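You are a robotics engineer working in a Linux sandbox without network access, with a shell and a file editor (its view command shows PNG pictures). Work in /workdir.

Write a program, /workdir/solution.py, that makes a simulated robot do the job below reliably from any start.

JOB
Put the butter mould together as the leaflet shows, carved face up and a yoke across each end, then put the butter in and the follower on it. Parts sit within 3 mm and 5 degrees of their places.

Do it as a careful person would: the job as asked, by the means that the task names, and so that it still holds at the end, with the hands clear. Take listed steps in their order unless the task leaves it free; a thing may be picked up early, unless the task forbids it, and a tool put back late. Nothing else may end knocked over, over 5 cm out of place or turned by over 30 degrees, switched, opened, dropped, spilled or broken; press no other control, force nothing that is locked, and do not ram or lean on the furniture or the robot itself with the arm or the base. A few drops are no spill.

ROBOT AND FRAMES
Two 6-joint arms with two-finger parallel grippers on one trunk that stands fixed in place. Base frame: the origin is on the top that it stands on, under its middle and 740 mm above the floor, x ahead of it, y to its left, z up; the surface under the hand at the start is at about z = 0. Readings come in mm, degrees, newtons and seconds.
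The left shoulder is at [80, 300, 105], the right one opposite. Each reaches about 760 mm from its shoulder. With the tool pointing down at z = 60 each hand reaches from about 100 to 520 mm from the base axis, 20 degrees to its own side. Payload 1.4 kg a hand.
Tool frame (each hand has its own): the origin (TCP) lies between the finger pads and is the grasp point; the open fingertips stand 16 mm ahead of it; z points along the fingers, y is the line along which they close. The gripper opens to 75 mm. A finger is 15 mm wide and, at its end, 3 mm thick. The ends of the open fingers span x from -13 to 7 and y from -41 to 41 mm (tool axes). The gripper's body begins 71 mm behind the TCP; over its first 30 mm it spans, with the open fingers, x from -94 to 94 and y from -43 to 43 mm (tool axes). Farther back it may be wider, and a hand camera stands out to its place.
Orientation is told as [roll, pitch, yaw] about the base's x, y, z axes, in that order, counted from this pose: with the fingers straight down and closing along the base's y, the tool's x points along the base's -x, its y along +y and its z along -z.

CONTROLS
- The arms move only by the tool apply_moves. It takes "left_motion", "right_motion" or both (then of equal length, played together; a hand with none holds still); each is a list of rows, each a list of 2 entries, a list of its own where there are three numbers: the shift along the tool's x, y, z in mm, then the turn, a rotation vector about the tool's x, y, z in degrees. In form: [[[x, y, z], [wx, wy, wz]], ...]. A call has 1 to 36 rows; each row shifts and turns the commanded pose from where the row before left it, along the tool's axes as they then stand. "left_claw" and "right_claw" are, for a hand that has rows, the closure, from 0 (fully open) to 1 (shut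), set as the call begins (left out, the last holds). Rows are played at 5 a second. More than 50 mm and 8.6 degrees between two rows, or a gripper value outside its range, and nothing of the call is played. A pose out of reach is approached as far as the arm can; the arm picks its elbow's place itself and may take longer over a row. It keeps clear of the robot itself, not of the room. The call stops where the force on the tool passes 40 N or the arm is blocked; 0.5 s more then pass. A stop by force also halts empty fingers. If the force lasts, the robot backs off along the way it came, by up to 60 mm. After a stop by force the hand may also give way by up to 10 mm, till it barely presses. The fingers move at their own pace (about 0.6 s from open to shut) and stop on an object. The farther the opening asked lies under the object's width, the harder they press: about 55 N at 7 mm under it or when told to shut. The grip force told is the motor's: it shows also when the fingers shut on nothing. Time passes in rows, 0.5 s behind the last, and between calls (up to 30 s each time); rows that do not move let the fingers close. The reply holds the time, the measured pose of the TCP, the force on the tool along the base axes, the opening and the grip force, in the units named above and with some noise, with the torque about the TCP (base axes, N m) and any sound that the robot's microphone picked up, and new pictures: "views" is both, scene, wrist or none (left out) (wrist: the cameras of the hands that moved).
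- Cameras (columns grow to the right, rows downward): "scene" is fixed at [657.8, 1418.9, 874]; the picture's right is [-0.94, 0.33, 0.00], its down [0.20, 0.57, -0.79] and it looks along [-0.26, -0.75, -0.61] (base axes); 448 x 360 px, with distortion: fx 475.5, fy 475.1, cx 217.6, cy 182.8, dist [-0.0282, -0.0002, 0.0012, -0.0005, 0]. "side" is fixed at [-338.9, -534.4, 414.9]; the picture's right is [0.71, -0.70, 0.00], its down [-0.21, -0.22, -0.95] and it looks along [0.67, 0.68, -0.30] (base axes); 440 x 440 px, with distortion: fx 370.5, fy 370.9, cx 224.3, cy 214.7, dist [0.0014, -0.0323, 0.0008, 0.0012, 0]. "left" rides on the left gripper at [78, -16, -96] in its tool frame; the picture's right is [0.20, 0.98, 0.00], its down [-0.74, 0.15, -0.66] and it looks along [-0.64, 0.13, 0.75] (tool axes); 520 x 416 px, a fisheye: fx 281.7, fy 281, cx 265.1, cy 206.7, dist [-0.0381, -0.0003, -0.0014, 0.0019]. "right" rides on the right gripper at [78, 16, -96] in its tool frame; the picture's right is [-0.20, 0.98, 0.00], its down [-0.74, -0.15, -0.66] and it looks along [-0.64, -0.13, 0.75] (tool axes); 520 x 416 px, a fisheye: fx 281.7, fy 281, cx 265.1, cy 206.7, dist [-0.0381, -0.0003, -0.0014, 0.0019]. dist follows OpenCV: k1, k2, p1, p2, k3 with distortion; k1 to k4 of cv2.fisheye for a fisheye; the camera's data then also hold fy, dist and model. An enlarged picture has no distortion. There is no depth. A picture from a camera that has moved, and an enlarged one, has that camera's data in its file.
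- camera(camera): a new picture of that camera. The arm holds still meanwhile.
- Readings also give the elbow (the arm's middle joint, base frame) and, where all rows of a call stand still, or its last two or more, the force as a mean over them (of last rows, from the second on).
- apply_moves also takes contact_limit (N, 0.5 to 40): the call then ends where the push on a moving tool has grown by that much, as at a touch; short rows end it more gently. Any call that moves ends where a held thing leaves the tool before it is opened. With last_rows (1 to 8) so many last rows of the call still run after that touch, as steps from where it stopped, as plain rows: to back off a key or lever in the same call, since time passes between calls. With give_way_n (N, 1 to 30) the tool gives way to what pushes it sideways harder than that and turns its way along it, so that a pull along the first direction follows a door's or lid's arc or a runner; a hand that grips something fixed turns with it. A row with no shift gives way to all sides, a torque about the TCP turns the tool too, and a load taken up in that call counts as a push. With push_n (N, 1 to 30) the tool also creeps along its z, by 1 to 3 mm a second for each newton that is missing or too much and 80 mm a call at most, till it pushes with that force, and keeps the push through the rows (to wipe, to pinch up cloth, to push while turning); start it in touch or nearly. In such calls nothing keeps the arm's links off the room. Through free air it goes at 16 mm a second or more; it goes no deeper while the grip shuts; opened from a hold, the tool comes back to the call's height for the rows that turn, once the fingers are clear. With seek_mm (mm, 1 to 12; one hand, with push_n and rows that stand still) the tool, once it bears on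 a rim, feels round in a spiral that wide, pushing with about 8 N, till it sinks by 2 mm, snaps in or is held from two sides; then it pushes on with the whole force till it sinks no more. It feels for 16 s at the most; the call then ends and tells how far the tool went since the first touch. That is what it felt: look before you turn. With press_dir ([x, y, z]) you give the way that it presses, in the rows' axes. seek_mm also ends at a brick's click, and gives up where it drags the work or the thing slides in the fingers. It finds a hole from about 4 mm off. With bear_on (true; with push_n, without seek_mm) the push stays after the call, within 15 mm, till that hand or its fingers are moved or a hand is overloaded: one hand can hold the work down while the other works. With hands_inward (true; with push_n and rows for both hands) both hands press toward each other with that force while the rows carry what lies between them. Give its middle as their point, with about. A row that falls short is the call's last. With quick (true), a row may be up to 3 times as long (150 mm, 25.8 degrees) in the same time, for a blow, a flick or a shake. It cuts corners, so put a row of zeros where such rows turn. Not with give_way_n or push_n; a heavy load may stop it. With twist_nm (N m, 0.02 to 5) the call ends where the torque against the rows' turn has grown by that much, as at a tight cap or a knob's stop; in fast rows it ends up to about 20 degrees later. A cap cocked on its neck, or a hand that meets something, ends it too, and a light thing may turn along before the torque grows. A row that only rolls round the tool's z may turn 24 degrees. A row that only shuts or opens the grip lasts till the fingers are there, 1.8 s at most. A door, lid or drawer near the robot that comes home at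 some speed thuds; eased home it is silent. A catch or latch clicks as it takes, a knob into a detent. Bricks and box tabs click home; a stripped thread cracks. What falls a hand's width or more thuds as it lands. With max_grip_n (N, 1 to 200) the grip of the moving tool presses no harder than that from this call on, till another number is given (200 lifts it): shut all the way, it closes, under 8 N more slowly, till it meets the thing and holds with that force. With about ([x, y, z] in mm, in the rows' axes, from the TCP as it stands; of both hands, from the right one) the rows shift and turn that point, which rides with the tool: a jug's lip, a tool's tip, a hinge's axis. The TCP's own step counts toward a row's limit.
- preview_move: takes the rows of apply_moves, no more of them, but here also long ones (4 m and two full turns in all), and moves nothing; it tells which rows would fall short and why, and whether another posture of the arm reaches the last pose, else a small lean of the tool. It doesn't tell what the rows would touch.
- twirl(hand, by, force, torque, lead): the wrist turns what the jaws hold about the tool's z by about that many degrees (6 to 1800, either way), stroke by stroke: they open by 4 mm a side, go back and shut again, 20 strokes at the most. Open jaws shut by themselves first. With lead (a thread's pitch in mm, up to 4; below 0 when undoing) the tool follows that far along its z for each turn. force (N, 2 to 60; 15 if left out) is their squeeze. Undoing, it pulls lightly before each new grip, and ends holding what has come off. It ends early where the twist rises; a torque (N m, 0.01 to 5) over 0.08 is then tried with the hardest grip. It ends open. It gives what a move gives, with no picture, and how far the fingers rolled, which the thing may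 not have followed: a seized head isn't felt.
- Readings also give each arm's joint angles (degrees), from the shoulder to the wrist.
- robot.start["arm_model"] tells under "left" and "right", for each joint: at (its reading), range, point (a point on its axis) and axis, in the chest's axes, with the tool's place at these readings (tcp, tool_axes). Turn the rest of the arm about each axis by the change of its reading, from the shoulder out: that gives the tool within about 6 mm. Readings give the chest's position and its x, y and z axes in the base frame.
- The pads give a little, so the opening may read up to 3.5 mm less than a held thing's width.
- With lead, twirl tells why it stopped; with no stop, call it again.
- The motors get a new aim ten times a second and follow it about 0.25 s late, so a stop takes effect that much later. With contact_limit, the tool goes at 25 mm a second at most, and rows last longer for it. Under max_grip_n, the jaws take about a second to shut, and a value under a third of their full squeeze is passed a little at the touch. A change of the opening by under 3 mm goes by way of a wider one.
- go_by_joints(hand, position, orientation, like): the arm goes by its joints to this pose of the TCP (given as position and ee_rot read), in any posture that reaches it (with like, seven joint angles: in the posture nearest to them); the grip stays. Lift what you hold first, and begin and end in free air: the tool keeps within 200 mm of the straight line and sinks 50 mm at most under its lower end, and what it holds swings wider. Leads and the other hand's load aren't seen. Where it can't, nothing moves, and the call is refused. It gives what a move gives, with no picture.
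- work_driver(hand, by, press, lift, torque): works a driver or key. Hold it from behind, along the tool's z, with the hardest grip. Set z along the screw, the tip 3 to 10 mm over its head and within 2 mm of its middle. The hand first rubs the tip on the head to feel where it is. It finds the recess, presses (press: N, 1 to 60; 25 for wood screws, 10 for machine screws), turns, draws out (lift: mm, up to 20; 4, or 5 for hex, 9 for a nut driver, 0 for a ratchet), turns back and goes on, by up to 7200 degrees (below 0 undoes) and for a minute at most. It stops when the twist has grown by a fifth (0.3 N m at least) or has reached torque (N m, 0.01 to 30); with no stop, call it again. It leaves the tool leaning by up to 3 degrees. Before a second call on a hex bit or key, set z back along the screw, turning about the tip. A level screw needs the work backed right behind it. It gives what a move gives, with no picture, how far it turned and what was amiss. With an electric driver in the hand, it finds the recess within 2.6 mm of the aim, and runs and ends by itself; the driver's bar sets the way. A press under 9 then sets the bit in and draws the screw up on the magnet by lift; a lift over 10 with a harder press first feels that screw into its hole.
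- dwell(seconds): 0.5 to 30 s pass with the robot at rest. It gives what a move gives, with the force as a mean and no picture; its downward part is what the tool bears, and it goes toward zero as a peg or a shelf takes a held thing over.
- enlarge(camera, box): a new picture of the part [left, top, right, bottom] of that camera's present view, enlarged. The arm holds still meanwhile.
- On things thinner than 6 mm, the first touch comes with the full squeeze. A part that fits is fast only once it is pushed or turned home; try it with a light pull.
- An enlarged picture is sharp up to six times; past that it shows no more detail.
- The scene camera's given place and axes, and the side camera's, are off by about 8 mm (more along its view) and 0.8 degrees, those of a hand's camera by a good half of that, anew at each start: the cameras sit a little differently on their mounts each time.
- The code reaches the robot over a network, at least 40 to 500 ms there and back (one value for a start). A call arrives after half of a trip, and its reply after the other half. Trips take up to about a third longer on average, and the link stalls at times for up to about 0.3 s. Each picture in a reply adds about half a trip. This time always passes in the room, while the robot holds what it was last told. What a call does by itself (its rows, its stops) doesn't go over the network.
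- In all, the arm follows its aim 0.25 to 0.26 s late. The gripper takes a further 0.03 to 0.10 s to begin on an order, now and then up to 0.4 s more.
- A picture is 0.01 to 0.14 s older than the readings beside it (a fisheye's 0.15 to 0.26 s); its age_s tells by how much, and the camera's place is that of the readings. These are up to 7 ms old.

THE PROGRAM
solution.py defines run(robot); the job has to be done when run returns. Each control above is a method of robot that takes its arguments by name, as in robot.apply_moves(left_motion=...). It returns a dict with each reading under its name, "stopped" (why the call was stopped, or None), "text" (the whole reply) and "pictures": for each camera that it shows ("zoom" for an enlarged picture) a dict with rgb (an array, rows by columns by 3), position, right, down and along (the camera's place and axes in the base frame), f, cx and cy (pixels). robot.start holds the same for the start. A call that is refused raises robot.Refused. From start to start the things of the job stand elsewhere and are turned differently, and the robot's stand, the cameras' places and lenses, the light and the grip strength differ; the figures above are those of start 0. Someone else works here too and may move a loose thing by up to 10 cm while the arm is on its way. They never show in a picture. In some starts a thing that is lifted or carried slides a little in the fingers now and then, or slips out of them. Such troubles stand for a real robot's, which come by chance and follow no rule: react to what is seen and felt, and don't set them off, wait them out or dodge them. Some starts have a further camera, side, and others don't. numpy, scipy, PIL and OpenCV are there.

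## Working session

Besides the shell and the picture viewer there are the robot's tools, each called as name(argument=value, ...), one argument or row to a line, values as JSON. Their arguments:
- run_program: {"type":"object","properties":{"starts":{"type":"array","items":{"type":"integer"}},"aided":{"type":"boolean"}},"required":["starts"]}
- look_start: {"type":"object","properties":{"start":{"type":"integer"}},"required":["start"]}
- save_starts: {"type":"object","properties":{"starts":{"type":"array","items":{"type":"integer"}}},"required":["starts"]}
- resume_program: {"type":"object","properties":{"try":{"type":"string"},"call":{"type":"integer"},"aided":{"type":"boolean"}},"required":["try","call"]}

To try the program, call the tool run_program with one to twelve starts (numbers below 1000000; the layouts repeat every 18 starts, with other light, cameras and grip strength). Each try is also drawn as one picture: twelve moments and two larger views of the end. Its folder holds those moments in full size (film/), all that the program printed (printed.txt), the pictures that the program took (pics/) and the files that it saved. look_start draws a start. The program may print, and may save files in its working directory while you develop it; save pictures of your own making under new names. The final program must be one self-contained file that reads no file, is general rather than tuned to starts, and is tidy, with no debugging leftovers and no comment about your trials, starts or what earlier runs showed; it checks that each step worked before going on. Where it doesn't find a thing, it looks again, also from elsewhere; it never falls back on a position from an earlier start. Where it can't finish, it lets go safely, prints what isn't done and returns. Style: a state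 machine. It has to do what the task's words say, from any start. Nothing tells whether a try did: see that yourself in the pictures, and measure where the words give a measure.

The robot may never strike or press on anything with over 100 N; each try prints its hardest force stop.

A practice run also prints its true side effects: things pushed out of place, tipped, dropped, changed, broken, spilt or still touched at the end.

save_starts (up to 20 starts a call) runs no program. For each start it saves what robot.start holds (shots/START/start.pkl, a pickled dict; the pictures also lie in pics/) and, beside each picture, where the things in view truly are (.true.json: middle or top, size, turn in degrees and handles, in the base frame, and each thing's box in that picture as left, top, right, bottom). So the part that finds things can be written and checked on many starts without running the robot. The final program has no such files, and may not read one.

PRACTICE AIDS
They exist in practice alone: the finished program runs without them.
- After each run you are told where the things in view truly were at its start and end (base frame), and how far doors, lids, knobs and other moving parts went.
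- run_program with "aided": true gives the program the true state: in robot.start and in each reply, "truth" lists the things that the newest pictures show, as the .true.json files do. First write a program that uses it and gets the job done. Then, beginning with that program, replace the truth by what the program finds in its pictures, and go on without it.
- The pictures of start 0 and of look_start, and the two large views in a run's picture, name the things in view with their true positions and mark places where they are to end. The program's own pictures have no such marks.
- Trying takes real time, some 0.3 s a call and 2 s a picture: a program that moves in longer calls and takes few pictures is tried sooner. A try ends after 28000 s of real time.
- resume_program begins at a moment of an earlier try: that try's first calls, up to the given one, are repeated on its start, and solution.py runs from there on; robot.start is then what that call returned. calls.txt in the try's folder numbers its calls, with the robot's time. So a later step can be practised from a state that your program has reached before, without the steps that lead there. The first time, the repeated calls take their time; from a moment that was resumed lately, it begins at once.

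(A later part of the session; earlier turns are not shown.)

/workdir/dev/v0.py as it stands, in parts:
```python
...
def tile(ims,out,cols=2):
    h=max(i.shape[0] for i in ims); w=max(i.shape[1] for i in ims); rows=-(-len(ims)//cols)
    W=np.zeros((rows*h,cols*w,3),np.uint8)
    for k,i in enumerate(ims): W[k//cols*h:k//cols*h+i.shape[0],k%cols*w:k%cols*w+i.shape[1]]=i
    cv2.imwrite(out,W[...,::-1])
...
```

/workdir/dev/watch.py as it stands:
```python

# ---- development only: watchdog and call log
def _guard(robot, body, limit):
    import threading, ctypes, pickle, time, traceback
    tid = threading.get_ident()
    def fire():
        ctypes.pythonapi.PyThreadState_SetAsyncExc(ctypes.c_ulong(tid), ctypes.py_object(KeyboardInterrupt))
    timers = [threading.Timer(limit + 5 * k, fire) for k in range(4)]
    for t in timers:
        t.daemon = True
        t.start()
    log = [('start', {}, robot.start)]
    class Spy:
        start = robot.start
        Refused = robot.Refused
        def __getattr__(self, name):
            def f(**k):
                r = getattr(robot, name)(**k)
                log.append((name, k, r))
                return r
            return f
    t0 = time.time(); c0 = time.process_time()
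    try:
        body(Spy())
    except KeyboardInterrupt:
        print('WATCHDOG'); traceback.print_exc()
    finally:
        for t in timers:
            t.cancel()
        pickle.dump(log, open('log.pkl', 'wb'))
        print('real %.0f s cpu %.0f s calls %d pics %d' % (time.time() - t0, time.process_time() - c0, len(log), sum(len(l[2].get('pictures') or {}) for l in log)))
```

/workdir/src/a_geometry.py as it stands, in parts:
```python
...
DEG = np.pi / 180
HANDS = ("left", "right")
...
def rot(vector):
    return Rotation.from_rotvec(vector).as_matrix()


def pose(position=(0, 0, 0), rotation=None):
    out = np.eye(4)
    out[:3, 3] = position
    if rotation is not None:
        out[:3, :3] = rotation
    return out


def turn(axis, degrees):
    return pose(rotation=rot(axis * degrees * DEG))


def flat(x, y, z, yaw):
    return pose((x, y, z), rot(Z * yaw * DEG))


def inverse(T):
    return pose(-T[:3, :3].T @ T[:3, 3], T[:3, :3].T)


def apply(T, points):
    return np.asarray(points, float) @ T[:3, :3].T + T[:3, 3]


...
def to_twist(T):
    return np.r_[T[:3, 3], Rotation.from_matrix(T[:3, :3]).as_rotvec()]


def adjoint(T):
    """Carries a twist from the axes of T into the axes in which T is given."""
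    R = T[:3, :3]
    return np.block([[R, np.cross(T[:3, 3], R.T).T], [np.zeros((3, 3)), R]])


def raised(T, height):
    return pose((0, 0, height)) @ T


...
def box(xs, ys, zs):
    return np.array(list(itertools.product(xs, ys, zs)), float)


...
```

```bash
cd /workdir; cat > src/c_kinematics.py <<'E'


# ---------------------------------------------------------------- kinematics

DOWN = np.diag([-1.0, 1.0, -1.0])      # the tool's axes at roll = pitch = yaw = 0
JOINTS = [0, 1, 3, 4, 5, 6]            # the six of the seven listed joints that move


def tool_reading(reply, hand):
    angles = Rotation.from_euler("xyz", reply[hand + "_ee_rot"], degrees=True)
    return pose(reply[hand + "_position"], angles.as_matrix() @ DOWN)


class Kinematics:
    """One arm: a swivel, three parallel pitch joints, a wrist joint across them and a roll. Angles in degrees."""

    def __init__(self, start, hand):
        model = start["arm_model"][hand]
        at, self.limits, axis = (np.array(model[key], float)[JOINTS] for key in ("at", "range", "axis"))
        point = np.array(model["point"])[JOINTS] + start["chest position"]
        outward = np.cross(axis[1], Z)
        self.signs = np.sign([axis[0, 2], axis[4] @ outward, axis[5, 2]])
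        self.foot = np.r_[point[0, :2], point[1, 2]]
        self.shoulder = (point[1] - point[0]) @ outward
        self.upper, self.fore = np.linalg.norm(point[2:4] - point[1:3], axis=1)
        forearm = point[3] - point[2]
        self.crook = at[1] + at[2] - np.arctan2(forearm @ outward, forearm[2]) / DEG
        wrist = point[4] + axis[4] * ((point[5] - point[4]) @ axis[4])
        self.neck = np.linalg.norm(wrist - point[3])
        self.reach = np.array(model["tool_axes"]) @ (np.add(model["tcp"], start["chest position"]) - wrist)

    def chain(self, q):
        """The tool's pose, a point on each joint's axis, and the axes."""
        swivel = rot(Z * self.signs[0] * q[0] * DEG)
        links = [swivel @ rot(Y * a * DEG) for a in (q[1], q[1] + q[2] - self.crook, q[1] + q[2] + q[3] - 180)]
        across = links[2] @ rot(X * self.signs[1] * (q[4] - 90) * DEG)
        R = across @ rot(Z * self.signs[2] * q[5] * DEG) @ DOWN
        steps = [self.foot, swivel[:, 0] * self.shoulder, links[0][:, 2] * self.upper, links[1][:, 2] * self.fore,
                 links[2][:, 2] * -self.neck, np.zeros(3)]
        points = np.cumsum(steps, axis=0)
        axes = [Z * self.signs[0], *[swivel[:, 1]] * 3, links[2][:, 0] * self.signs[1], across[:, 2] * self.signs[2]]
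        return pose(points[5] + R @ self.reach, R), points, np.array(axes)

    def tool(self, q):
        return self.chain(q)[0]

    def jacobian(self, q):
        """The tool's twist for a degree of each joint."""
        T, points, axes = self.chain(q)
        return adjoint(inverse(T)) @ np.vstack([np.cross(points, axes).T, axes.T]) * DEG

    def solve(self, T):
        """Joint angles for one pose or an array of them, and the degrees left to the nearest limit."""
        R = T[..., :3, :3]
        wrist = T[..., :3, 3] - R @ self.reach - self.foot
        swivel = np.arctan2(wrist[..., 1], wrist[..., 0])
        c, s = np.cos(swivel)[..., None], np.sin(swivel)[..., None]
        M = R @ DOWN
        first, second = c * M[..., 0, :] + s * M[..., 1, :], c * M[..., 1, :] - s * M[..., 0, :]
        pitch = np.arctan2(first[..., 2], M[..., 2, 2])
        across = -np.arcsin(np.clip(second[..., 2], -1, 1))
        roll = np.arctan2(second[..., 0], second[..., 1])
        out = np.hypot(wrist[..., 0], wrist[..., 1]) - self.shoulder + self.neck * np.sin(pitch)
        up = wrist[..., 2] + self.neck * np.cos(pitch)
        cosine = (out ** 2 + up ** 2 - self.upper ** 2 - self.fore ** 2) / (2 * self.upper * self.fore)
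        bend = np.arccos(np.clip(cosine, -1, 1))
        lift = np.arctan2(out, up) - np.arctan2(self.fore * np.sin(bend), self.upper + self.fore * np.cos(bend))
        elbow = bend / DEG + self.crook
        q = np.stack([self.signs[0] * swivel / DEG, lift / DEG, elbow, 180 + (pitch - lift) / DEG - elbow,
                      90 + self.signs[1] * across / DEG, self.signs[2] * roll / DEG], axis=-1)
        room = np.minimum(q - self.limits[:, 0], self.limits[:, 1] - q).min(-1)
        stretch = np.where(cosine < 1, (bend / DEG - 15) / 2, -100 * cosine)
        return q, np.minimum(room, stretch)
E
cat > dev/t1.py <<'E'
import pickle
np.set_printoptions(precision=2,suppress=True,linewidth=170)
for s in (0,3,17):
  st=pickle.load(open(f'/workdir/shots/{s}/start.pkl','rb'))
  for h in HANDS:
    K=Kinematics(st,h); print(s,h,K.signs,K.foot,round(K.shoulder,2),round(K.upper,2),round(K.fore,2),round(K.crook,2),round(K.neck,2),K.reach)
log=pickle.load(open('/workdir/runs/005_start2/log.pkl','rb'))
for h in HANDS:
    K=Kinematics(log[0][2],h); E=[];Q=[];M=[]
    for l in log:
        r=l[2]; q=np.array(r[h+'_joint angles'])[JOINTS]; T=tool_reading(r,h)
        E.append(to_twist(inverse(T)@K.tool(q))*[1,1,1,57,57,57]); Q.append(K.solve(T)[0]-q)
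        if h in (r.get('pictures') or {}): M.append(np.r_[apply(inverse(T),r['pictures'][h]['position']),q])
    print(np.mean(E,0),np.std(E,0),np.abs(Q).max(0))
print(np.array(M))
E
cat src/a_geometry.py src/c_kinematics.py dev/t1.py | python3 -
```

```text
0 left [-1.  1.  1.] [ 60.1 299.9 105.1] 20.0 264.07 252.15 13.76 74.01 [ 44.03   0.02 166.25]
0 right [ 1. -1. -1.] [  60.1 -300.1  105.1] 20.0 264.03 252.23 13.76 74.03 [ 43.98   0.01 166.22]
3 left [-1.  1.  1.] [ 59.9 300.1 105.1] 19.96 264.07 252.2 13.75 73.97 [ 43.94  -0.06 166.31]
3 right [ 1. -1. -1.] [  59.9 -299.9  105.1] 20.0 264.01 252.33 13.77 74.01 [ 43.98   0.08 166.38]
17 left [-1.  1.  1.] [ 59.9 300.  105. ] 19.97 264.05 252.24 13.76 74.05 [ 44.03   0.03 166.22]
17 right [ 1. -1. -1.] [  59.9 -300.   105. ] 20.0 263.98 252.34 13.78 73.99 [ 44.06   0.08 166.3 ]
[-0.01 -0.09 -0.03  0.    0.01  0.01] [0.23 0.22 0.21 0.04 0.06 0.04] [0.07 0.11 0.16 0.13 0.09 0.11]
[-0.24 -0.05 -0.21 -0.   -0.05  0.  ] [0.28 0.15 0.2  0.02 0.06 0.04] [0.07 0.12 0.16 0.1  0.07 0.08]
[[ 78.44  16.28 -95.71   0.2   24.8   72.9   81.9   89.5    0.7 ]
 [ 79.04  16.2  -95.76  45.5   19.8   73.2   71.5   90.8   46.4 ]
 [ 78.55  16.17 -96.05  46.4   12.3   89.9   52.6   78.1    4.3 ]
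 [ 78.59  15.87 -95.92  40.4   22.2   80.5   70.8   85.9   80.2 ]
 [ 78.57  16.07 -95.77  56.1   27.3   62.2   82.6  104.3   91.1 ]
 [ 78.45  16.21 -95.86  46.7   35.8   55.9   82.7   90.8   67.6 ]
 [ 77.93  16.5  -95.79  51.1    5.3   90.3   66.7   75.7  -90.5 ]
 [ 78.71  16.32 -96.03  47.6    9.5   93.2   53.8   87.8   48.8 ]
 [ 78.48  16.29 -95.59  49.    34.    53.4   80.4   76.7  -43.7 ]
 [ 78.35  15.73 -95.84  48.1   10.    83.5   71.2   97.3  103.3 ]
 [ 78.07  16.64 -96.12  61.8   14.8   85.7   62.6   95.6  -45.8 ]
 [ 78.29  16.72 -95.97  57.1    8.8   95.6   53.6   87.2  -41.7 ]
 [ 78.35  16.69 -96.05  55.3   13.    84.9   61.8   86.   -63.9 ]]
```

```bash
cd /workdir; cat > dev/exp2.py <<'E'

HP=np.array([(x,y,16) for x in(-13,7) for y in(-45,45)]+[(x,y,-71) for x in(-94,94) for y in(-94,94)]+[(110,y,-80) for y in(-40,40)]+[(-100,0,-200)],float)
def body(robot):
    import os
    st=robot.start; print(os.getcwd())
    K={h:Kinematics(st,h) for h in HANDS}
    q={h:K[h].solve(tool_reading(st,h))[0] for h in HANDS}; home=dict(q)
    cmd={h:tool_reading(st,h) for h in HANDS}
    th=st['truth']; get=lambda n:[t for t in th if t['name']==n]
    tall=[np.array(t['centre'][:2]) for t in th if 'holder' in t['name']]
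    def rows(h,Ts):
        rr=[]
        for B in Ts:
            w=to_twist(inverse(cmd[h])@B); rr.append([w[:3].tolist(),(w[3:]/DEG).tolist()]); cmd[h]=B
        return rr
    def play(h,rr,views=None,**k):
        for i in range(0,len(rr),36):
            r=robot.apply_moves(**{h+'_motion':rr[i:i+36]},**(dict(views=views) if views and i+36>=len(rr) else {}),**k)
        return r
    ZR=[[0,0,0],[0,0,0]]
    def goq(h,q1,views=None,**k):
        n=1
        for n in range(1,70):
            Ts=[K[h].tool(q[h]+(q1-q[h])*u) for u in np.linspace(0,1,n+1)]
            W=np.array([to_twist(inverse(A)@B) for A,B in zip(Ts,Ts[1:])])
            if np.linalg.norm(W[:,:3],axis=1).max()<45 and np.linalg.norm(W[:,3:],axis=1).max()<8*DEG: break
        q[h]=q1
        return play(h,rows(h,Ts[1:])+[ZR]*2,views,**k)
    def safe(T):
        P=apply(T,HP); near=np.min([np.linalg.norm(P[:,:2]-c,axis=1) for c in tall],0)<150
        return (P[:,2]>np.where(near,103,62)).all() and (P[:,0]<545+0.4*P[:,2]).all()
    def path(h,a,b): return all(safe(K[h].tool(a+(b-a)*u)) for u in np.linspace(0.1,1,10))
    rng=np.random.default_rng(1)
    def project(p,P):
        v=(P-p['position'])@np.column_stack([p['right'],p['down'],p['along']]); r=np.hypot(v[:,0],v[:,1]); a=np.arctan2(r,v[:,2])
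        return v[:,:2]*((a*(1-0.038*a*a)/r) if p.get('model')=='fisheye' else 1/v[:,2])[:,None]*p['f']+[p['cx'],p['cy']]
    def zoom(cam,p,P,pad):
        uv=project(p,P); H,W=p['rgb'].shape[:2]
        b=[max(0,uv[:,0].min()-pad),max(0,uv[:,1].min()-pad),min(W,uv[:,0].max()+pad),min(H,uv[:,1].max()+pad)]
        try: robot.enlarge(camera=cam,box=[int(v) for v in b])
        except robot.Refused as e: print('refused',e)
    def views(h,t,n,d,zc):
        c=np.r_[t['centre'][:2],zc]; C=[]
        for k in range(1500):
            T=pose(rotation=rot(np.r_[rng.uniform(-45,45,2),0]*DEG)@rot(Z*rng.uniform(-3.2,3.2))@DOWN)
            T[:3,3]=c-T[:3,:3]@np.array([78-d*.33,0,-96+d*.944])
            qq,room=K[h].solve(T)
            if room>3 and safe(T): v=apply(T,[78,0,-96])-c; C.append((qq,v/np.linalg.norm(v)))
        used=[]
        for k in range(n):
            C.sort(key=lambda e:max([e[1]@u for u in used]+[-1])+0.0003*np.abs(e[0]-q[h]).sum()+abs(e[1][2]-0.7)*.3)
            for qq,v in C[:40]:
                mid=(q[h]+qq)/2+[0,-10,-5,-10,0,0]
                if path(h,q[h],qq): pass
                elif path(h,q[h],mid) and path(h,mid,qq): goq(h,mid)
                else: continue
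                used.append(v); r=goq(h,qq,'wrist'); s=np.array(t['size'])/2
                if t['name'].endswith('holder'): s[2]=40
                zoom(h,r['pictures'][h],apply(flat(*c[:2],s[2],t['yaw']),box((-s[0],s[0]),(-s[1],s[1]),(-s[2],s[2]))),14)
                print('view',t['name'],h,v.round(2),r['stopped'],[k for k in r if 'reach' in k]); break
    bx=get('mould base')[0]['centre']
    for h in HANDS: goq(h,q[h]+[0,-6,0,0,0,0])
    if abs(bx[0]-318)<2:
        views('left',get('side board holder')[0],6,215,45); views('left',get('follower with a knob')[0],4,185,15)
        views('left',get('carved print block')[0],4,185,10)
    elif abs(bx[0]-282)<2:
        views('right',get('end board holder')[0],6,200,45); views('right',get('dark yoke')[0],3,185,15); views('right',get('dark yoke')[1],2,185,15)
        views('right',get('block of cold butter')[0],3,185,18)
    elif abs(bx[0]-263)<2:
        sc=st['pictures']['scene']
        h='left'; tcp=np.array([300,20,270.]); v=apply(pose(tcp),[0,0,0])-sc['position']; v/=np.linalg.norm(v)
        z=np.cross(v,Z); z/=np.linalg.norm(z)
        for roll in(0,90,-90):
            Ts=[pose(tcp,np.column_stack([s*v,np.cross(z,s*v),z]))@turn(Z,roll) for s in(1,-1)]
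            qq,room=max((K[h].solve(T) for T in Ts),key=lambda e:e[1]); print('finger',roll,qq.round(0),room)
            if room<1: continue
            r=goq(h,qq,'both',left_claw=0.5)
            zoom('scene',r['pictures']['scene'],apply(K[h].tool(qq),box((-20,20),(-50,50),(-75,20))),5)
            zoom('scene',r['pictures']['scene'],apply(K[h].tool(qq),box((-100,110),(-90,90),(-250,20))),5)
        goq(h,home[h]+[0,-6,0,0,0,0])
        for h in HANDS:
            qq,_=K[h].solve(pose((260,{'left':540,'right':-480}[h],150),rot(Y*-15*DEG)@DOWN)); goq(h,qq)
            for c in(0,0.3,0.6,0.8,1.0):
                r=play(h,[ZR]*5,'wrist',**{h+'_claw':c}); print(h,c,r[h+'_grip_width'],r[h+'_grip_force'])
            play(h,[ZR]*3,**{h+'_claw':0})
    else:
        h='left'
        for tgt in((140,250,20,0),(150,150,20,90),(100,0,60,0),(140,430,20,90),(140,430,20,-30)):
            T=pose(tgt[:3],rot(Z*tgt[3]*DEG)@DOWN); w=to_twist(inverse(cmd[h])@T)
            r=robot.preview_move(left_motion=[[w[:3].tolist(),(w[3:]/DEG).tolist()]]); print(tgt,K[h].solve(T),{k:v for k,v in r.items() if k!='pictures'})
        for p in((250,60,110),(330,90,125)):
            T=pose(p,rot(Y*-8*DEG)@rot(Z*-20*DEG)@DOWN); goq(h,K[h].solve(raised(T,30))[0]); r=play(h,rows(h,[raised(T,z) for z in(20,10,5,0)]))
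            for k in range(7):
                G=flat(*rng.uniform(-2.5,2.5,2),0,0)@T@turn(Z,rng.uniform(-1,1)); o=[]
                for it in range(4):
                    r=play(h,rows(h,[cmd[h]@inverse(tool_reading(r,h))@G])); M=tool_reading(r,h)
                    o.append('%s %s'%((M[:3,3]-G[:3,3]).round(1),(to_twist(M@inverse(G))[3:]/DEG).round(1)))
                r=play(h,rows(h,[raised(cmd[h],-2.5*j) for j in(1,2,3,4)])); M2=tool_reading(r,h)
                print(' | '.join(o),'down',(M2[:3,3]-M[:3,3]).round(1),(to_twist(M2@inverse(M))[3:]/DEG).round(1))
                r=play(h,rows(h,[raised(cmd[h],20),raised(cmd[h],15),raised(cmd[h],10)]))
            q[h]=K[h].solve(cmd[h])[0]
        lf=get('leaflet')[0]; T=pose((400,lf['centre'][1]-60,190),rot(Y*-25*DEG)@DOWN); r=goq(h,K[h].solve(T)[0],'wrist')
        robot.enlarge(camera=h,box=[140,0,420,200])
def run(robot):
    _guard(robot,body,420)
E
cat src/a_geometry.py src/c_kinematics.py dev/watch.py dev/exp2.py > solution.py
cat > dev/mock0.py <<'E'
import sys,pickle,os,json,glob; sys.path.insert(0,'/workdir'); os.chdir('/tmp')
import solution as S, numpy as np
for s in sys.argv[1:]:
  class R:
    Refused=RuntimeError
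    start=pickle.load(open(f'/workdir/shots/{s}/start.pkl','rb'))
    start['truth']=list({(t['name'],tuple(t['centre'])):t for f in glob.glob(f'/workdir/shots/{s}/pics/*.true.json') for t in json.load(open(f))['things']}.values())
    def __getattr__(s,n):
        def f(**k):
            if n=='apply_moves':
              for h in('left','right'):
                for row in k.get(h+'_motion',[]): assert np.linalg.norm(row[0])<50 and np.linalg.norm(row[1])<8.6,row
            return {'text':''} if n=='preview_move' else s.start
        return f
  try: S.run(R())
  except AssertionError as e: print('ASSERT',str(e)[:200])
E
timeout 200 python3 dev/mock0.py 2 8 6 10 | cut -c1-150
```

```text
/tmp
view side board holder left [-0.44 -0.54  0.72] None []
view side board holder left [-0.19  0.78  0.6 ] None []
view side board holder left [-0.67  0.2   0.71] None []
view side board holder left [0.1  0.12 0.99] None []
view side board holder left [0.09 0.54 0.84] None []
view side board holder left [-0.34  0.45  0.83] None []
view follower with a knob left [-0.64  0.33  0.7 ] None []
view follower with a knob left [ 0.3  -0.51  0.8 ] None []
view follower with a knob left [-0.48 -0.4   0.78] None []
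view follower with a knob left [0.1  0.22 0.97] None []
view carved print block left [-0.07  0.77  0.63] None []
view carved print block left [-0.58 -0.54  0.61] None []
view carved print block left [ 0.33 -0.16  0.93] None []
view carved print block left [-0.77  0.29  0.57] None []
real 1 s cpu 1 s calls 38 pics 152
/tmp
view end board holder right [-0.7  -0.18  0.69] None []
view end board holder right [ 0.29 -0.43  0.85] None []
view end board holder right [-0.07  0.54  0.84] None []
view end board holder right [-0.68  0.41  0.61] None []
view end board holder right [-0.32 -0.75  0.58] None []
view end board holder right [ 0.09 -0.7   0.7 ] None []
view dark yoke right [-0.19 -0.68  0.71] None []
view dark yoke right [-0.21  0.64  0.74] None []
view dark yoke right [-0.57 -0.04  0.82] None []
view dark yoke right [-0.7  -0.15  0.7 ] None []
view dark yoke right [ 0.41 -0.58  0.7 ] None []
view block of cold butter right [-0.31  0.22  0.93] None []
view block of cold butter right [-0.28 -0.11  0.95] None []
view block of cold butter right [-0.28 -0.11  0.95] None []
real 1 s cpu 1 s calls 35 pics 140
/tmp
finger 0 [ 65. -29. 141. -22. 114. -47.] 34.26583386427785
finger 90 [ 48. -33. 142. -19.  98.  43.] 32.55216039111596
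finger -90 [ 48. -33. 142. -19.  98.  43.] 32.55216039111596
left 0 75.0 0.1
left 0.3 75.0 0.1
left 0.6 75.0 0.1
left 0.8 75.0 0.1
left 1.0 75.0 0.1
right 0 75.0 0.0
right 0.3 75.0 0.0
right 0.6 75.0 0.0
right 0.8 75.0 0.0
right 1.0 75.0 0.0
real 0 s cpu 0 s calls 27 pics 108
/tmp
(140, 250, 20, 0) (array([ 21.91020986, -28.68499916, 150.04473842,  58.64026073,
        90.        ,  21.91020986]), np.float64(24.95526157740497)) {'text': ''}
(150, 150, 20, 90) (array([ 49.59315067, -27.1295588 , 149.29015623,  57.83940257,
        90.        , 139.59315067]), np.float64(-21.593150666056715)) {'text': ''}
(100, 0, 60, 0) (array([ 74.33121241,  10.37558853, 108.16550019,  61.45891128,
        90.        ,  74.33121241]), np.float64(26.541088720291825)) {'text': ''}
(140, 430, 20, 90) (array([-65.2905365 , -12.93953057, 140.54055033,  52.39898024,
        90.        ,  24.7094635 ]), np.float64(34.459449666018145)) {'text': ''}
(140, 430, 20, -30) (array([-42.43071578, -21.13853058, 146.02134242,  55.11718816,
        90.        , -72.43071578]), np.float64(28.97865757925058)) {'text': ''}
real 0 s cpu 0 s calls 10 pics 20
ASSERT [[151.0033961260171, -233.28411343166317, 21.2828474865998], [-1.7520565438413749, -7.4475646546142515, 19.592388358505332]]
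```

run_program(
  starts=[2,8,6,10],
  aided=true,
)

```text
start 2: the program ran to its end; ended at 73 s after 37 calls; force stops 0; side effects: none; picture: runs/006_start2/film.png
truly, at the start (base frame, mm): mould base middle [318.0, 41.0, 11.0], turned 107.0 degrees; carved print block middle [178.0, 243.0, 10.0], turned -14.0 degrees; side board middle [439.0, 311.0, 42.0], turned -65.0 degrees; end board middle [232.0, -195.0, 44.0], turned -102.0 degrees; dark yoke middle [354.0, -155.0, 16.0], turned 6.0 degrees; side board middle [381.0, 284.0, 42.0], turned 115.0 degrees; end board middle [244.0, -136.0, 44.0], turned -102.0 degrees; dark yoke middle [451.0, 133.0, 16.0], turned 178.0 degrees; block of cold butter middle [452.0, -158.0, 18.0], turned 10.0 degrees; follower with a knob middle [396.0, 496.0, 21.0], turned 11.0 degrees; side board holder middle [410.0, 297.0, 11.0], turned -65.0 degrees; marble slab middle [315.0, -295.0, 5.0], turned -90.0 degrees; end board holder middle [238.0, -166.0, 11.0], turned -102.0 degrees; leaflet middle [658.0, 10.0, 133.0], turned -87.0 degrees
truly, at the end (base frame, mm): mould base middle [318.0, 41.0, 11.0], turned 107.0 degrees; carved print block middle [178.0, 243.0, 10.0], turned -14.0 degrees; side board middle [439.0, 311.0, 42.0], turned -65.0 degrees; end board middle [232.0, -195.0, 44.0], turned -102.0 degrees; dark yoke middle [354.0, -155.0, 16.0], turned 6.0 degrees; side board middle [381.0, 284.0, 42.0], turned 115.0 degrees; end board middle [244.0, -136.0, 44.0], turned -102.0 degrees; dark yoke middle [451.0, 133.0, 16.0], turned 178.0 degrees; block of cold butter middle [452.0, -158.0, 18.0], turned 10.0 degrees; follower with a knob middle [396.0, 496.0, 21.0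], turned 11.0 degrees; marble slab middle [315.0, -295.0, 5.0], turned -90.0 degrees; side board holder middle [410.0, 297.0, 11.0], turned -65.0 degrees; end board holder middle [238.0, -166.0, 11.0], turned -102.0 degrees; chives jar middle [733.0, -485.0, 55.0], turned -102.0 degrees; leaflet middle [658.0, 10.0, 133.0], turned -87.0 degrees
/workdir/runs/006_start2
view side board holder left [-0.44 -0.54  0.72] None []
view side board holder left [-0.19  0.78  0.6 ] None []
view side board holder left [-0.67  0.2   0.71] None []
view side board holder left [0.1  0.12 0.99] None []
view side board holder left [0.09 0.54 0.84] None []
view side board holder left [-0.34  0.45  0.83] None []
view follower with a knob left [-0.64  0.33  0.7 ] None []
view follower with a knob left [ 0.3  -0.51  0.8 ] None []
view follower with a knob left [-0.48 -0.4   0.78] None []
view follower with a knob left [0.1  0.22 0.97] None []
view carved print block left [-0.07  0.77  0.63] None ['left hand out of reach, approached as far as the arm can']
view carved print block left [-0.58 -0.54  0.61] None ['left hand out of reach, approached as far as the arm can']
view carved print block left [ 0.33 -0.16  0.93] None ['left hand out of reach, approached as far as the arm can']
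view carved print block left [-0.77  0.29  0.57] None ['left hand out of reach, approached as far as the arm can']
real 98 s cpu 2 s calls 38 pics 32

start 8: the program ran to its end; ended at 61 s after 34 calls; force stops 0; side effects: none; picture: runs/006_start8/film.png
truly, at the start (base frame, mm): mould base middle [282.0, 4.0, 11.0], turned -74.0 degrees; carved print block middle [156.0, 183.0, 10.0], turned -179.0 degrees; side board middle [372.0, 260.0, 42.0], turned -90.0 degrees; end board middle [257.0, -244.0, 44.0], turned -77.0 degrees; dark yoke middle [446.0, -188.0, 16.0], turned -16.0 degrees; side board middle [308.0, 260.0, 42.0], turned 90.0 degrees; end board middle [243.0, -185.0, 44.0], turned -77.0 degrees; dark yoke middle [435.0, -28.0, 16.0], turned 26.0 degrees; block of cold butter middle [379.0, -265.0, 18.0], turned 84.0 degrees; follower with a knob middle [463.0, 229.0, 21.0], turned 12.0 degrees; side board holder middle [340.0, 260.0, 11.0], turned -90.0 degrees; marble slab middle [265.0, -345.0, 5.0], turned -90.0 degrees; end board holder middle [250.0, -215.0, 11.0], turned -77.0 degrees; leaflet middle [599.0, -36.0, 133.0], turned -91.0 degrees; chives jar middle [683.0, -535.0, 55.0], turned -102.0 degrees
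truly, at the end (base frame, mm): mould base middle [282.0, 4.0, 11.0], turned -74.0 degrees; carved print block middle [156.0, 183.0, 10.0], turned -179.0 degrees; side board middle [372.0, 260.0, 42.0], turned -90.0 degrees; end board middle [257.0, -244.0, 44.0], turned -77.0 degrees; dark yoke middle [446.0, -188.0, 16.0], turned -16.0 degrees; side board middle [308.0, 260.0, 42.0], turned 90.0 degrees; end board middle [243.0, -185.0, 44.0], turned -77.0 degrees; dark yoke middle [435.0, -28.0, 16.0], turned 26.0 degrees; block of cold butter middle [379.0, -265.0, 18.0], turned 84.0 degrees; follower with a knob middle [463.0, 229.0, 21.0], turned 12.0 degrees; side board holder middle [340.0, 260.0, 11.0], turned -90.0 degrees; marble slab middle [265.0, -345.0, 5.0], turned -90.0 degrees; end board holder middle [250.0, -215.0, 11.0], turned -77.0 degrees; leaflet middle [599.0, -36.0, 133.0], turned -91.0 degrees; chives jar middle [683.0, -535.0, 55.0], turned -102.0 degrees
/workdir/runs/006_start8
view end board holder right [-0.7  -0.18  0.69] None []
view end board holder right [ 0.29 -0.43  0.85] None []
view end board holder right [-0.07  0.54  0.84] None []
view end board holder right [-0.68  0.41  0.61] None []
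view end board holder right [-0.32 -0.75  0.58] None []
view end board holder right [ 0.09 -0.7   0.7 ] None []
view dark yoke right [-0.19 -0.68  0.71] None []
view dark yoke right [-0.21  0.64  0.74] None []
view dark yoke right [-0.57 -0.04  0.82] None []
view dark yoke right [-0.7  -0.15  0.7 ] None []
view dark yoke right [ 0.41 -0.58  0.7 ] None []
view block of cold butter right [-0.31  0.22  0.93] None []
view block of cold butter right [-0.28 -0.11  0.95] None []
view block of cold butter right [-0.28 -0.11  0.95] None []
real 90 s cpu 2 s calls 35 pics 32

start 6: the program ran to its end; ended at 43 s after 26 calls; force stops 0; side effects: none; picture: runs/006_start6/film.png
truly, at the start (base frame, mm): mould base middle [263.0, 137.0, 11.0], turned 75.0 degrees; carved print block middle [300.0, 341.0, 10.0], turned -122.0 degrees; side board middle [492.0, 395.0, 42.0], turned -102.0 degrees; end board middle [275.0, -93.0, 44.0], turned -99.0 degrees; dark yoke middle [426.0, -67.0, 16.0], turned 90.0 degrees; side board middle [430.0, 408.0, 42.0], turned 78.0 degrees; end board middle [285.0, -33.0, 44.0], turned -99.0 degrees; dark yoke middle [463.0, 151.0, 16.0], turned -159.0 degrees; block of cold butter middle [158.0, -91.0, 18.0], turned -169.0 degrees; follower with a knob middle [133.0, 478.0, 21.0], turned -80.0 degrees; side board holder middle [461.0, 401.0, 11.0], turned -102.0 degrees; marble slab middle [315.0, -195.0, 5.0], turned -90.0 degrees; end board holder middle [280.0, -63.0, 11.0], turned -99.0 degrees; leaflet middle [650.0, 106.0, 133.0], turned -91.0 degrees; chives jar middle [733.0, -385.0, 55.0], turned -102.0 degrees; dairy salt jar middle [745.0, -485.0, 55.0], turned -82.0 degrees
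truly, at the end (base frame, mm): mould base middle [263.0, 137.0, 11.0], turned 75.0 degrees; carved print block middle [300.0, 341.0, 10.0], turned -122.0 degrees; side board middle [492.0, 395.0, 42.0], turned -102.0 degrees; end board middle [275.0, -93.0, 44.0], turned -99.0 degrees; dark yoke middle [426.0, -67.0, 16.0], turned 90.0 degrees; side board middle [430.0, 408.0, 42.0], turned 78.0 degrees; end board middle [285.0, -33.0, 44.0], turned -99.0 degrees; dark yoke middle [463.0, 151.0, 16.0], turned -159.0 degrees; block of cold butter middle [158.0, -91.0, 18.0], turned -169.0 degrees; follower with a knob middle [133.0, 478.0, 21.0], turned -80.0 degrees; side board holder middle [461.0, 401.0, 11.0], turned -102.0 degrees; marble slab middle [315.0, -195.0, 5.0], turned -90.0 degrees; end board holder middle [280.0, -63.0, 11.0], turned -99.0 degrees
/workdir/runs/006_start6
finger 0 [ 65. -29. 141. -22. 114. -47.] 34.26583386427785
finger 90 [ 48. -33. 142. -19.  98.  43.] 32.55216039111596
finger -90 [ 48. -33. 142. -19.  98.  43.] 32.55216039111596
left 0 75.0 0.1
left 0.3 53.0 0.1
left 0.6 30.0 0.1
left 0.8 15.0 0.0
left 1.0 0.0 44.8
right 0 75.0 0.0
right 0.3 53.0 0.0
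right 0.6 30.0 0.0
right 0.8 15.0 0.1
right 1.0 0.0 44.5
real 59 s cpu 1 s calls 27 pics 26

start 10: the program ran to its end; ended at 91 s after 97 calls; force stops 0; side effects: none; picture: runs/006_start10/film.png
truly, at the start (base frame, mm): mould base middle [298.0, 138.0, 11.0], turned -90.0 degrees; carved print block middle [263.0, 332.0, 10.0], turned -9.0 degrees; side board middle [447.0, 356.0, 42.0], turned -96.0 degrees; end board middle [265.0, -87.0, 44.0], turned -84.0 degrees; dark yoke middle [478.0, -125.0, 16.0], turned 48.0 degrees; side board middle [383.0, 363.0, 42.0], turned 84.0 degrees; end board middle [259.0, -27.0, 44.0], turned -84.0 degrees; dark yoke middle [448.0, 5.0, 16.0], turned 95.0 degrees; block of cold butter middle [208.0, -254.0, 18.0], turned 117.0 degrees; follower with a knob middle [328.0, 608.0, 21.0], turned 154.0 degrees; side board holder middle [415.0, 360.0, 11.0], turned -96.0 degrees; marble slab middle [315.0, -195.0, 5.0], turned -90.0 degrees; end board holder middle [262.0, -57.0, 11.0], turned -84.0 degrees; leaflet middle [655.0, 80.0, 133.0], turned -90.0 degrees; chives jar middle [733.0, -385.0, 55.0], turned -102.0 degrees; dairy salt jar middle [745.0, -485.0, 55.0], turned -82.0 degrees
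truly, at the end (base frame, mm): mould base middle [298.0, 138.0, 11.0], turned -90.0 degrees; carved print block middle [263.0, 332.0, 10.0], turned -9.0 degrees; side board middle [447.0, 356.0, 42.0], turned -96.0 degrees; end board middle [265.0, -87.0, 44.0], turned -84.0 degrees; dark yoke middle [478.0, -125.0, 16.0], turned 48.0 degrees; side board middle [383.0, 363.0, 42.0], turned 84.0 degrees; end board middle [259.0, -27.0, 44.0], turned -84.0 degrees; dark yoke middle [448.0, 5.0, 16.0], turned 95.0 degrees; block of cold butter middle [208.0, -254.0, 18.0], turned 117.0 degrees; follower with a knob middle [328.0, 608.0, 21.0], turned 154.0 degrees; marble slab middle [315.0, -195.0, 5.0], turned -90.0 degrees; end board holder middle [262.0, -57.0, 11.0], turned -84.0 degrees; leaflet middle [655.0, 80.0, 133.0], turned -90.0 degrees; chives jar middle [733.0, -385.0, 55.0], turned -102.0 degrees; side board holder middle [415.0, 360.0, 11.0], turned -96.0 degrees; dairy salt jar middle [745.0, -485.0, 55.0], turned -82.0 degrees
-0.  -0.3] | [ 1.  -0.8 -1.1] [-0.2 -0.3  0.2] | [ 0.4 -1.5  0.2] [-0.2 -0.3  0.1] | [ 0.9 -0.2  0.4] [-0.1 -0.2  0.3] down [-1.2  2.8 -8. ] [0.6 0.4 0.3]
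[-1.   2.5 -0.1] [-0.1 -0.2  0.4] | [ 0.7 -0.5 -1.1] [-0.1 -0.2 -0.1] | [ 1.3 -0.9 -0.2] [-0.3 -0.3 -0.1] | [ 1.3 -1.8  1.1] [-0.3 -0.3 -0.3] down [-0.8  1.9 -8.6] [0.6 0.6 0.3]
[-0.4 -1.3 -1. ] [ 0.4  0.3 -0.2] | [-0.3 -0.  -0.7] [ 0. -0. -0.] | [-0.4 -0.1 -0.3] [ 0.  -0.1 -0. ] | [1.2 0.8 0.2] [-0.2 -0.   0.4] down [-0.8  0.5 -9. ] [0.  0.1 0. ]
[-1.2  1.4 -1.5] [ 0.3  0.2 -0.3] | [-0.  -0.2 -0.2] [ 0.  -0.  -0.4] | [ 0.1 -0.2  0.1] [-0.1 -0.1 -0.3] | [-0.8 -0.6 -0.2] [-0.1 -0.1  0.2] down [ 0.2  0.3 -9.2] [0.  0.  0.2]
[-0.1 -0.4  0.6] [-0.2 -0.2  0.2] | [ 0.2 -0.   0.4] [-0.1 -0.1  0.1] | [ 0.2 -0.   0.4] [-0.1 -0.1 -0. ] | [-0.2  0.2 -0.1] [-0.1 -0.  -0. ] down [  0.3  -0.3 -10.6] [0.3 0.2 0. ]
[ 0.6  0.1 -0.6] [-0.1 -0.1 -0. ] | [ 1.1 -1.7  0.8] [-0.3 -0.2 -0. ] | [ 0.5 -0.3 -0.4] [-0.1 -0.1 -0. ] | [ 0.4 -0.3 -0.3] [-0.1 -0.1 -0. ] down [-1.1  1.9 -8.5] [0.3 0.3 0. ]
[-0.   0.4 -1.8] [0.2 0.2 0.5] | [-0.9 -0.  -2. ] [ 0.2  0.2 -0. ] | [-0.1  0.2  0.4] [-0.1 -0.1 -0.1] | [-0.1 -0.2  0.7] [-0.2 -0.2 -0.1] down [ 0.2 -1.1 -7. ] [-0.3 -0.1 -0. ]
[ 1.3 -0.5 -1.3] [-0.  -0.1  0.6] | [ 0.5 -0.8  0.8] [-0.4 -0.2 -0.1] | [-0.2 -1.9  1.8] [-0.3 -0.2 -0.5] | [-0.   0.9  1.1] [ 0.   0.3 -0.1] down [ -3.2   0.9 -10.6] [ 0.5  0.5 -0.3]
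[-1.3  1.3 -0.9] [ 0.1  0.3 -0.4] | [-0.1  0.4 -0.7] [-0.1 -0.1  0.2] | [ 0.7 -0.6 -0.2] [-0.2 -0.1  0.3] | [ 1.7 -1.8  0.3] [-0.3 -0.3  0.2] down [-1.7  1.7 -9.5] [0.4 0.4 0. ]
[ 0.6  0.7 -0.7] [0.  0.3 0.5] | [-1.3 -0.7 -1.7] [ 0.1  0.1 -0.1] | [ 0.6 -0.5 -0.6] [-0.1 -0.  -0.2] | [ 0.7 -0.7 -0.1] [-0.1 -0.1 -0.2] down [ 0.6  0.3 -6.9] [0.  0.1 0. ]
[-0.5  0.3  0.1] [ 0.1 -0.  -0.9] | [1.  1.1 0.2] [-0.1 -0.1  0.1] | [-0.1  0.1 -0.3] [-0.1 -0.1  0.2] | [ 0.1 -1.3  0.5] [-0.1 -0.2  0. ] down [-0.2  0.2 -8.2] [0.2 0.2 0.1]
[-0.4 -0.3 -1.1] [-0.2 -0.1  0.9] | [ 0.3 -0.3 -1.1] [-0.1 -0.2  0.1] | [ 2.5 -1.5  0.9] [-0.4 -0.6 -0.2] | [1.3 0.4 1.1] [-0.1 -0.2 -0.3] down [-3.6  1.3 -9.8] [ 0.6  0.6 -0.2]
[ 0.1  2.  -3. ] [ 0.5  0.5 -0.6] | [-1.  -0.4 -1.4] [0.1 0.1 0.1] | [-0.5 -0.2  0.1] [-0.2 -0.1  0.3] | [-0.1 -0.9  0.7] [-0.3 -0.3  0.3] down [ 0.5  0.3 -7.8] [0.  0.1 0.1]
[-1.1  0.4  0.9] [-0.  -0.   0.6] | [-0.3 -0.  -0.1] [ 0.1  0.1 -0.2] | [ 0.4 -0.2 -0.3] [ 0.1  0.1 -0.2] | [ 0.6  0.1 -0.7] [ 0.  -0.  -0.2] down [ -0.3  -0.5 -10.4] [0.  0.1 0. ]
real 91 s cpu 0 s calls 98 pics 6
```

```bash
cd /workdir; ls runs; head -c 3500 runs/006_start10/printed.txt
```

```text
002_start2
003_start12
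004_start2
005_start2
005_start20
006_start10
006_start2
006_start6
006_start8
/workdir/runs/006_start10
(140, 250, 20, 0) (array([ 21.91020986, -28.68499916, 150.04473842,  58.64026073,
        90.        ,  21.91020986]), np.float64(24.95526157740497)) {'stopped': None, 'text': "left hand would fall short: row 1 (row 1: the arm would meet the robot's body; short by 28.0 mm and 1.0 degrees; no clear posture reaches the last pose from here; it does with the tool turned by [0.0, 15.0, 0.0] degrees about the base axes)", 'left hand would fall short': "row 1 (row 1: the arm would meet the robot's body; short by 28.0 mm and 1.0 degrees; no clear posture reaches the last pose from here; it does with the tool turned by [0.0, 15.0, 0.0] degrees about the base axes)", 'truth': [{'name': 'mould base', 'centre': [298.0, 138.0, 11.0], 'size': [230.0, 130.0, 22.0], 'yaw': -90.0, 'tilt': 0, 'foot_top_z': [0.0, 22.0]}, {'name': 'carved print block', 'centre': [263.0, 332.0, 10.0], 'size': [98.0, 49.0, 19.0], 'yaw': -9.0, 'tilt': 0, 'foot_top_z': [0.0, 19.0]}, {'name': 'side board', 'centre': [447.0, 356.0, 42.0], 'size': [180.0, 12.0, 67.0], 'yaw': -96.0, 'tilt': 0, 'foot_top_z': [8.0, 75.0]}, {'name': 'end board', 'centre': [265.0, -87.0, 44.0], 'size': [10.0, 59.0, 72.0], 'yaw': -84.0, 'tilt': 0, 'foot_top_z': [8.0, 80.0]}, {'name': 'dark yoke', 'centre': [478.0, -125.0, 16.0], 'size': [14.0, 102.0, 32.0], 'yaw': 48.0, 'tilt': 0, 'foot_top_z': [0.0, 32.0]}, {'name': 'side board', 'centre': [383.0, 363.0, 42.0], 'size': [180.0, 12.0, 67.0], 'yaw': 84.0, 'tilt': 0, 'foot_top_z': [8.0, 75.0]}, {'name': 'end board', 'centre': [259.0, -27.0, 44.0], 'size': [10.0, 59.0, 72.0], 'yaw': -84.0, 'tilt': 0, 'foot_top_z': [8.0, 80.0]}, {'name': 'dark yoke', 'centre': [448.0, 5.0, 16.0], 'size':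 [14.0, 102.0, 32.0], 'yaw': 95.0, 'tilt': 0, 'foot_top_z': [0.0, 32.0]}, {'name': 'block of cold butter', 'centre': [208.0, -254.0, 18.0], 'size': [96.0, 47.0, 36.0], 'yaw': 117.0, 'tilt': 0, 'foot_top_z': [0.0, 36.0]}, {'name': 'follower with a knob', 'centre': [328.0, 608.0, 21.0], 'size': [98.0, 49.0, 42.0], 'yaw': 154.0, 'tilt': 0, 'foot_top_z': [0.0, 42.0]}, {'name': 'side board holder', 'centre': [415.0, 360.0, 11.0], 'size': [140.0, 104.0, 22.0], 'yaw': -96.0, 'tilt': 0, 'foot_top_z': [0.0, 22.0]}, {'name': 'marble slab', 'centre': [315.0, -195.0, 5.0], 'size': [80.0, 130.0, 10.0], 'yaw': -90.0, 'tilt': 0, 'foot_top_z': [0.0, 10.0]}, {'name': 'end board holder', 'centre': [262.0, -57.0, 11.0], 'size': [100.0, 50.0, 22.0], 'yaw': -84.0, 'tilt': 0, 'foot_top_z': [0.0, 22.0]}, {'name': 'leaflet', 'centre': [655.0, 80.0, 133.0], 'size': [420.0, 193.0, 265.0], 'yaw': -90.0, 'tilt': 0, 'foot_top_z': [0.0, 265.0]}, {'name': 'chives jar', 'centre': [733.0, -385.0, 55.0], 'size': [72.0, 72.0, 110.0], 'yaw': -102.0, 'tilt': 0, 'foot_top_z': [0.0, 110.0]}, {'name': 'dairy salt jar', 'centre': [745.0, -485.0, 55.0], 'size': [72.0, 72.0, 110.0], 'yaw': -82.0, 'tilt': 0, 'foot_top_z': [0.0, 110.0]}]}
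(150, 150, 20, 90) (array([ 49.59315067, -27.1295588 , 149.29015623,  57.83940257,
        90.        , 139.59315067]), np.float64(-21.593150666056715)) {'stopped': None, 'text': 'left hand would fall short: row 1 (row 1: joint 6 at its end (1 is at the shoulder); short by 34.0 mm and 9.0 degrees; no clear posture reaches the last pose from here; it does with the tool turned by [-21.0, 21.0, 0.0] degrees about the base axes)', 'left hand would fall short': 'row 1 (row 1: joint 6 at its end (1 is at the shoulder); short by 34.0 mm and 9.0 degrees; no clear pos
```

```bash
cd /workdir; grep -o "'text': [^}]*hand would fall short'\|'text': [^,]*," runs/006_start10/printed.txt | cut -c1-260; python3 - <<'E'
import pickle,sys,cv2,numpy as np
sys.path.insert(0,'dev')
from v0 import tile
L=pickle.load(open('runs/006_start2/log.pkl','rb'))
for l in L:
    for k in l[2]:
        if 'reach' in k: print(l[2][k][:200], l[2]['left_joint angles'])
def zs(run): return [np.clip(l[2]['pictures']['zoom']['rgb']*1.5,0,255).astype(np.uint8) for l in pickle.load(open(f'runs/{run}/log.pkl','rb')) if l[0]=='enlarge']
z=zs('006_start6'); tile([cv2.resize(cv2.LUT(i,(255*(np.arange(256)/255)**0.6).astype(np.uint8)),None,fx=1.6,fy=1.6,interpolation=cv2.INTER_CUBIC) for i in z[:4]],'dev/m1.png',2)
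a=zs('006_start2'); b=zs('006_start8')
tile([a[i] for i in(0,1,3,6,7,10)]+[b[i] for i in(0,1,3,6,7,11)],'dev/m2.png',3)
E
```

```text
'text': "left hand would fall short: row 1 (row 1: the arm would meet the robot's body; short by 28.0 mm and 1.0 degrees; no clear posture reaches the last pose from here; it does with the tool turned by [0.0, 15.0, 0.0] degrees about the base axes)", 'left ha
'text': 'left hand would fall short: row 1 (row 1: joint 6 at its end (1 is at the shoulder); short by 34.0 mm and 9.0 degrees; no clear posture reaches the last pose from here; it does with the tool turned by [-21.0, 21.0, 0.0] degrees about the base axes)', 
'text': 'every row is in reach',
'text': 'every row is in reach',
'text': 'every row is in reach',
row 6 (row 6: the arm would meet the robot's body; short by 22.0 mm and 3.0 degrees) [-12.2, -38.4, 0.0, 136.5, 81.0, 61.0, -102.6]
row 1 (row 1: the arm would meet the robot's body; short by 5.0 mm and 6.0 degrees) [-11.9, -38.4, 0.0, 136.5, 81.0, 60.8, -102.3]
row 1 (row 1: the arm would meet the robot's body; short by 9.0 mm and 8.0 degrees) [-11.9, -38.5, 0.0, 136.5, 81.0, 60.8, -102.2]
row 1 (row 1: the arm would meet the robot's body; short by 6.0 mm and 7.0 degrees) [-11.9, -38.5, 0.0, 136.5, 81.0, 60.8, -102.2]
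row 1 (row 1: the arm would meet the robot's body; short by 7.0 mm and 4.0 degrees) [-9.7, -40.0, 0.0, 137.3, 79.2, 60.5, -97.6]
row 3 (row 3: joint 6 at its end (1 is at the shoulder); short by 5.0 mm and 4.0 degrees) [-10.3, -32.3, 0.0, 133.5, 84.7, 63.6, -116.4]
row 1 (row 1: joint 6 at its end (1 is at the shoulder); short by 10.0 mm and 7.0 degrees) [-9.9, -32.5, 0.0, 133.5, 84.8, 64.0, -117.4]
```

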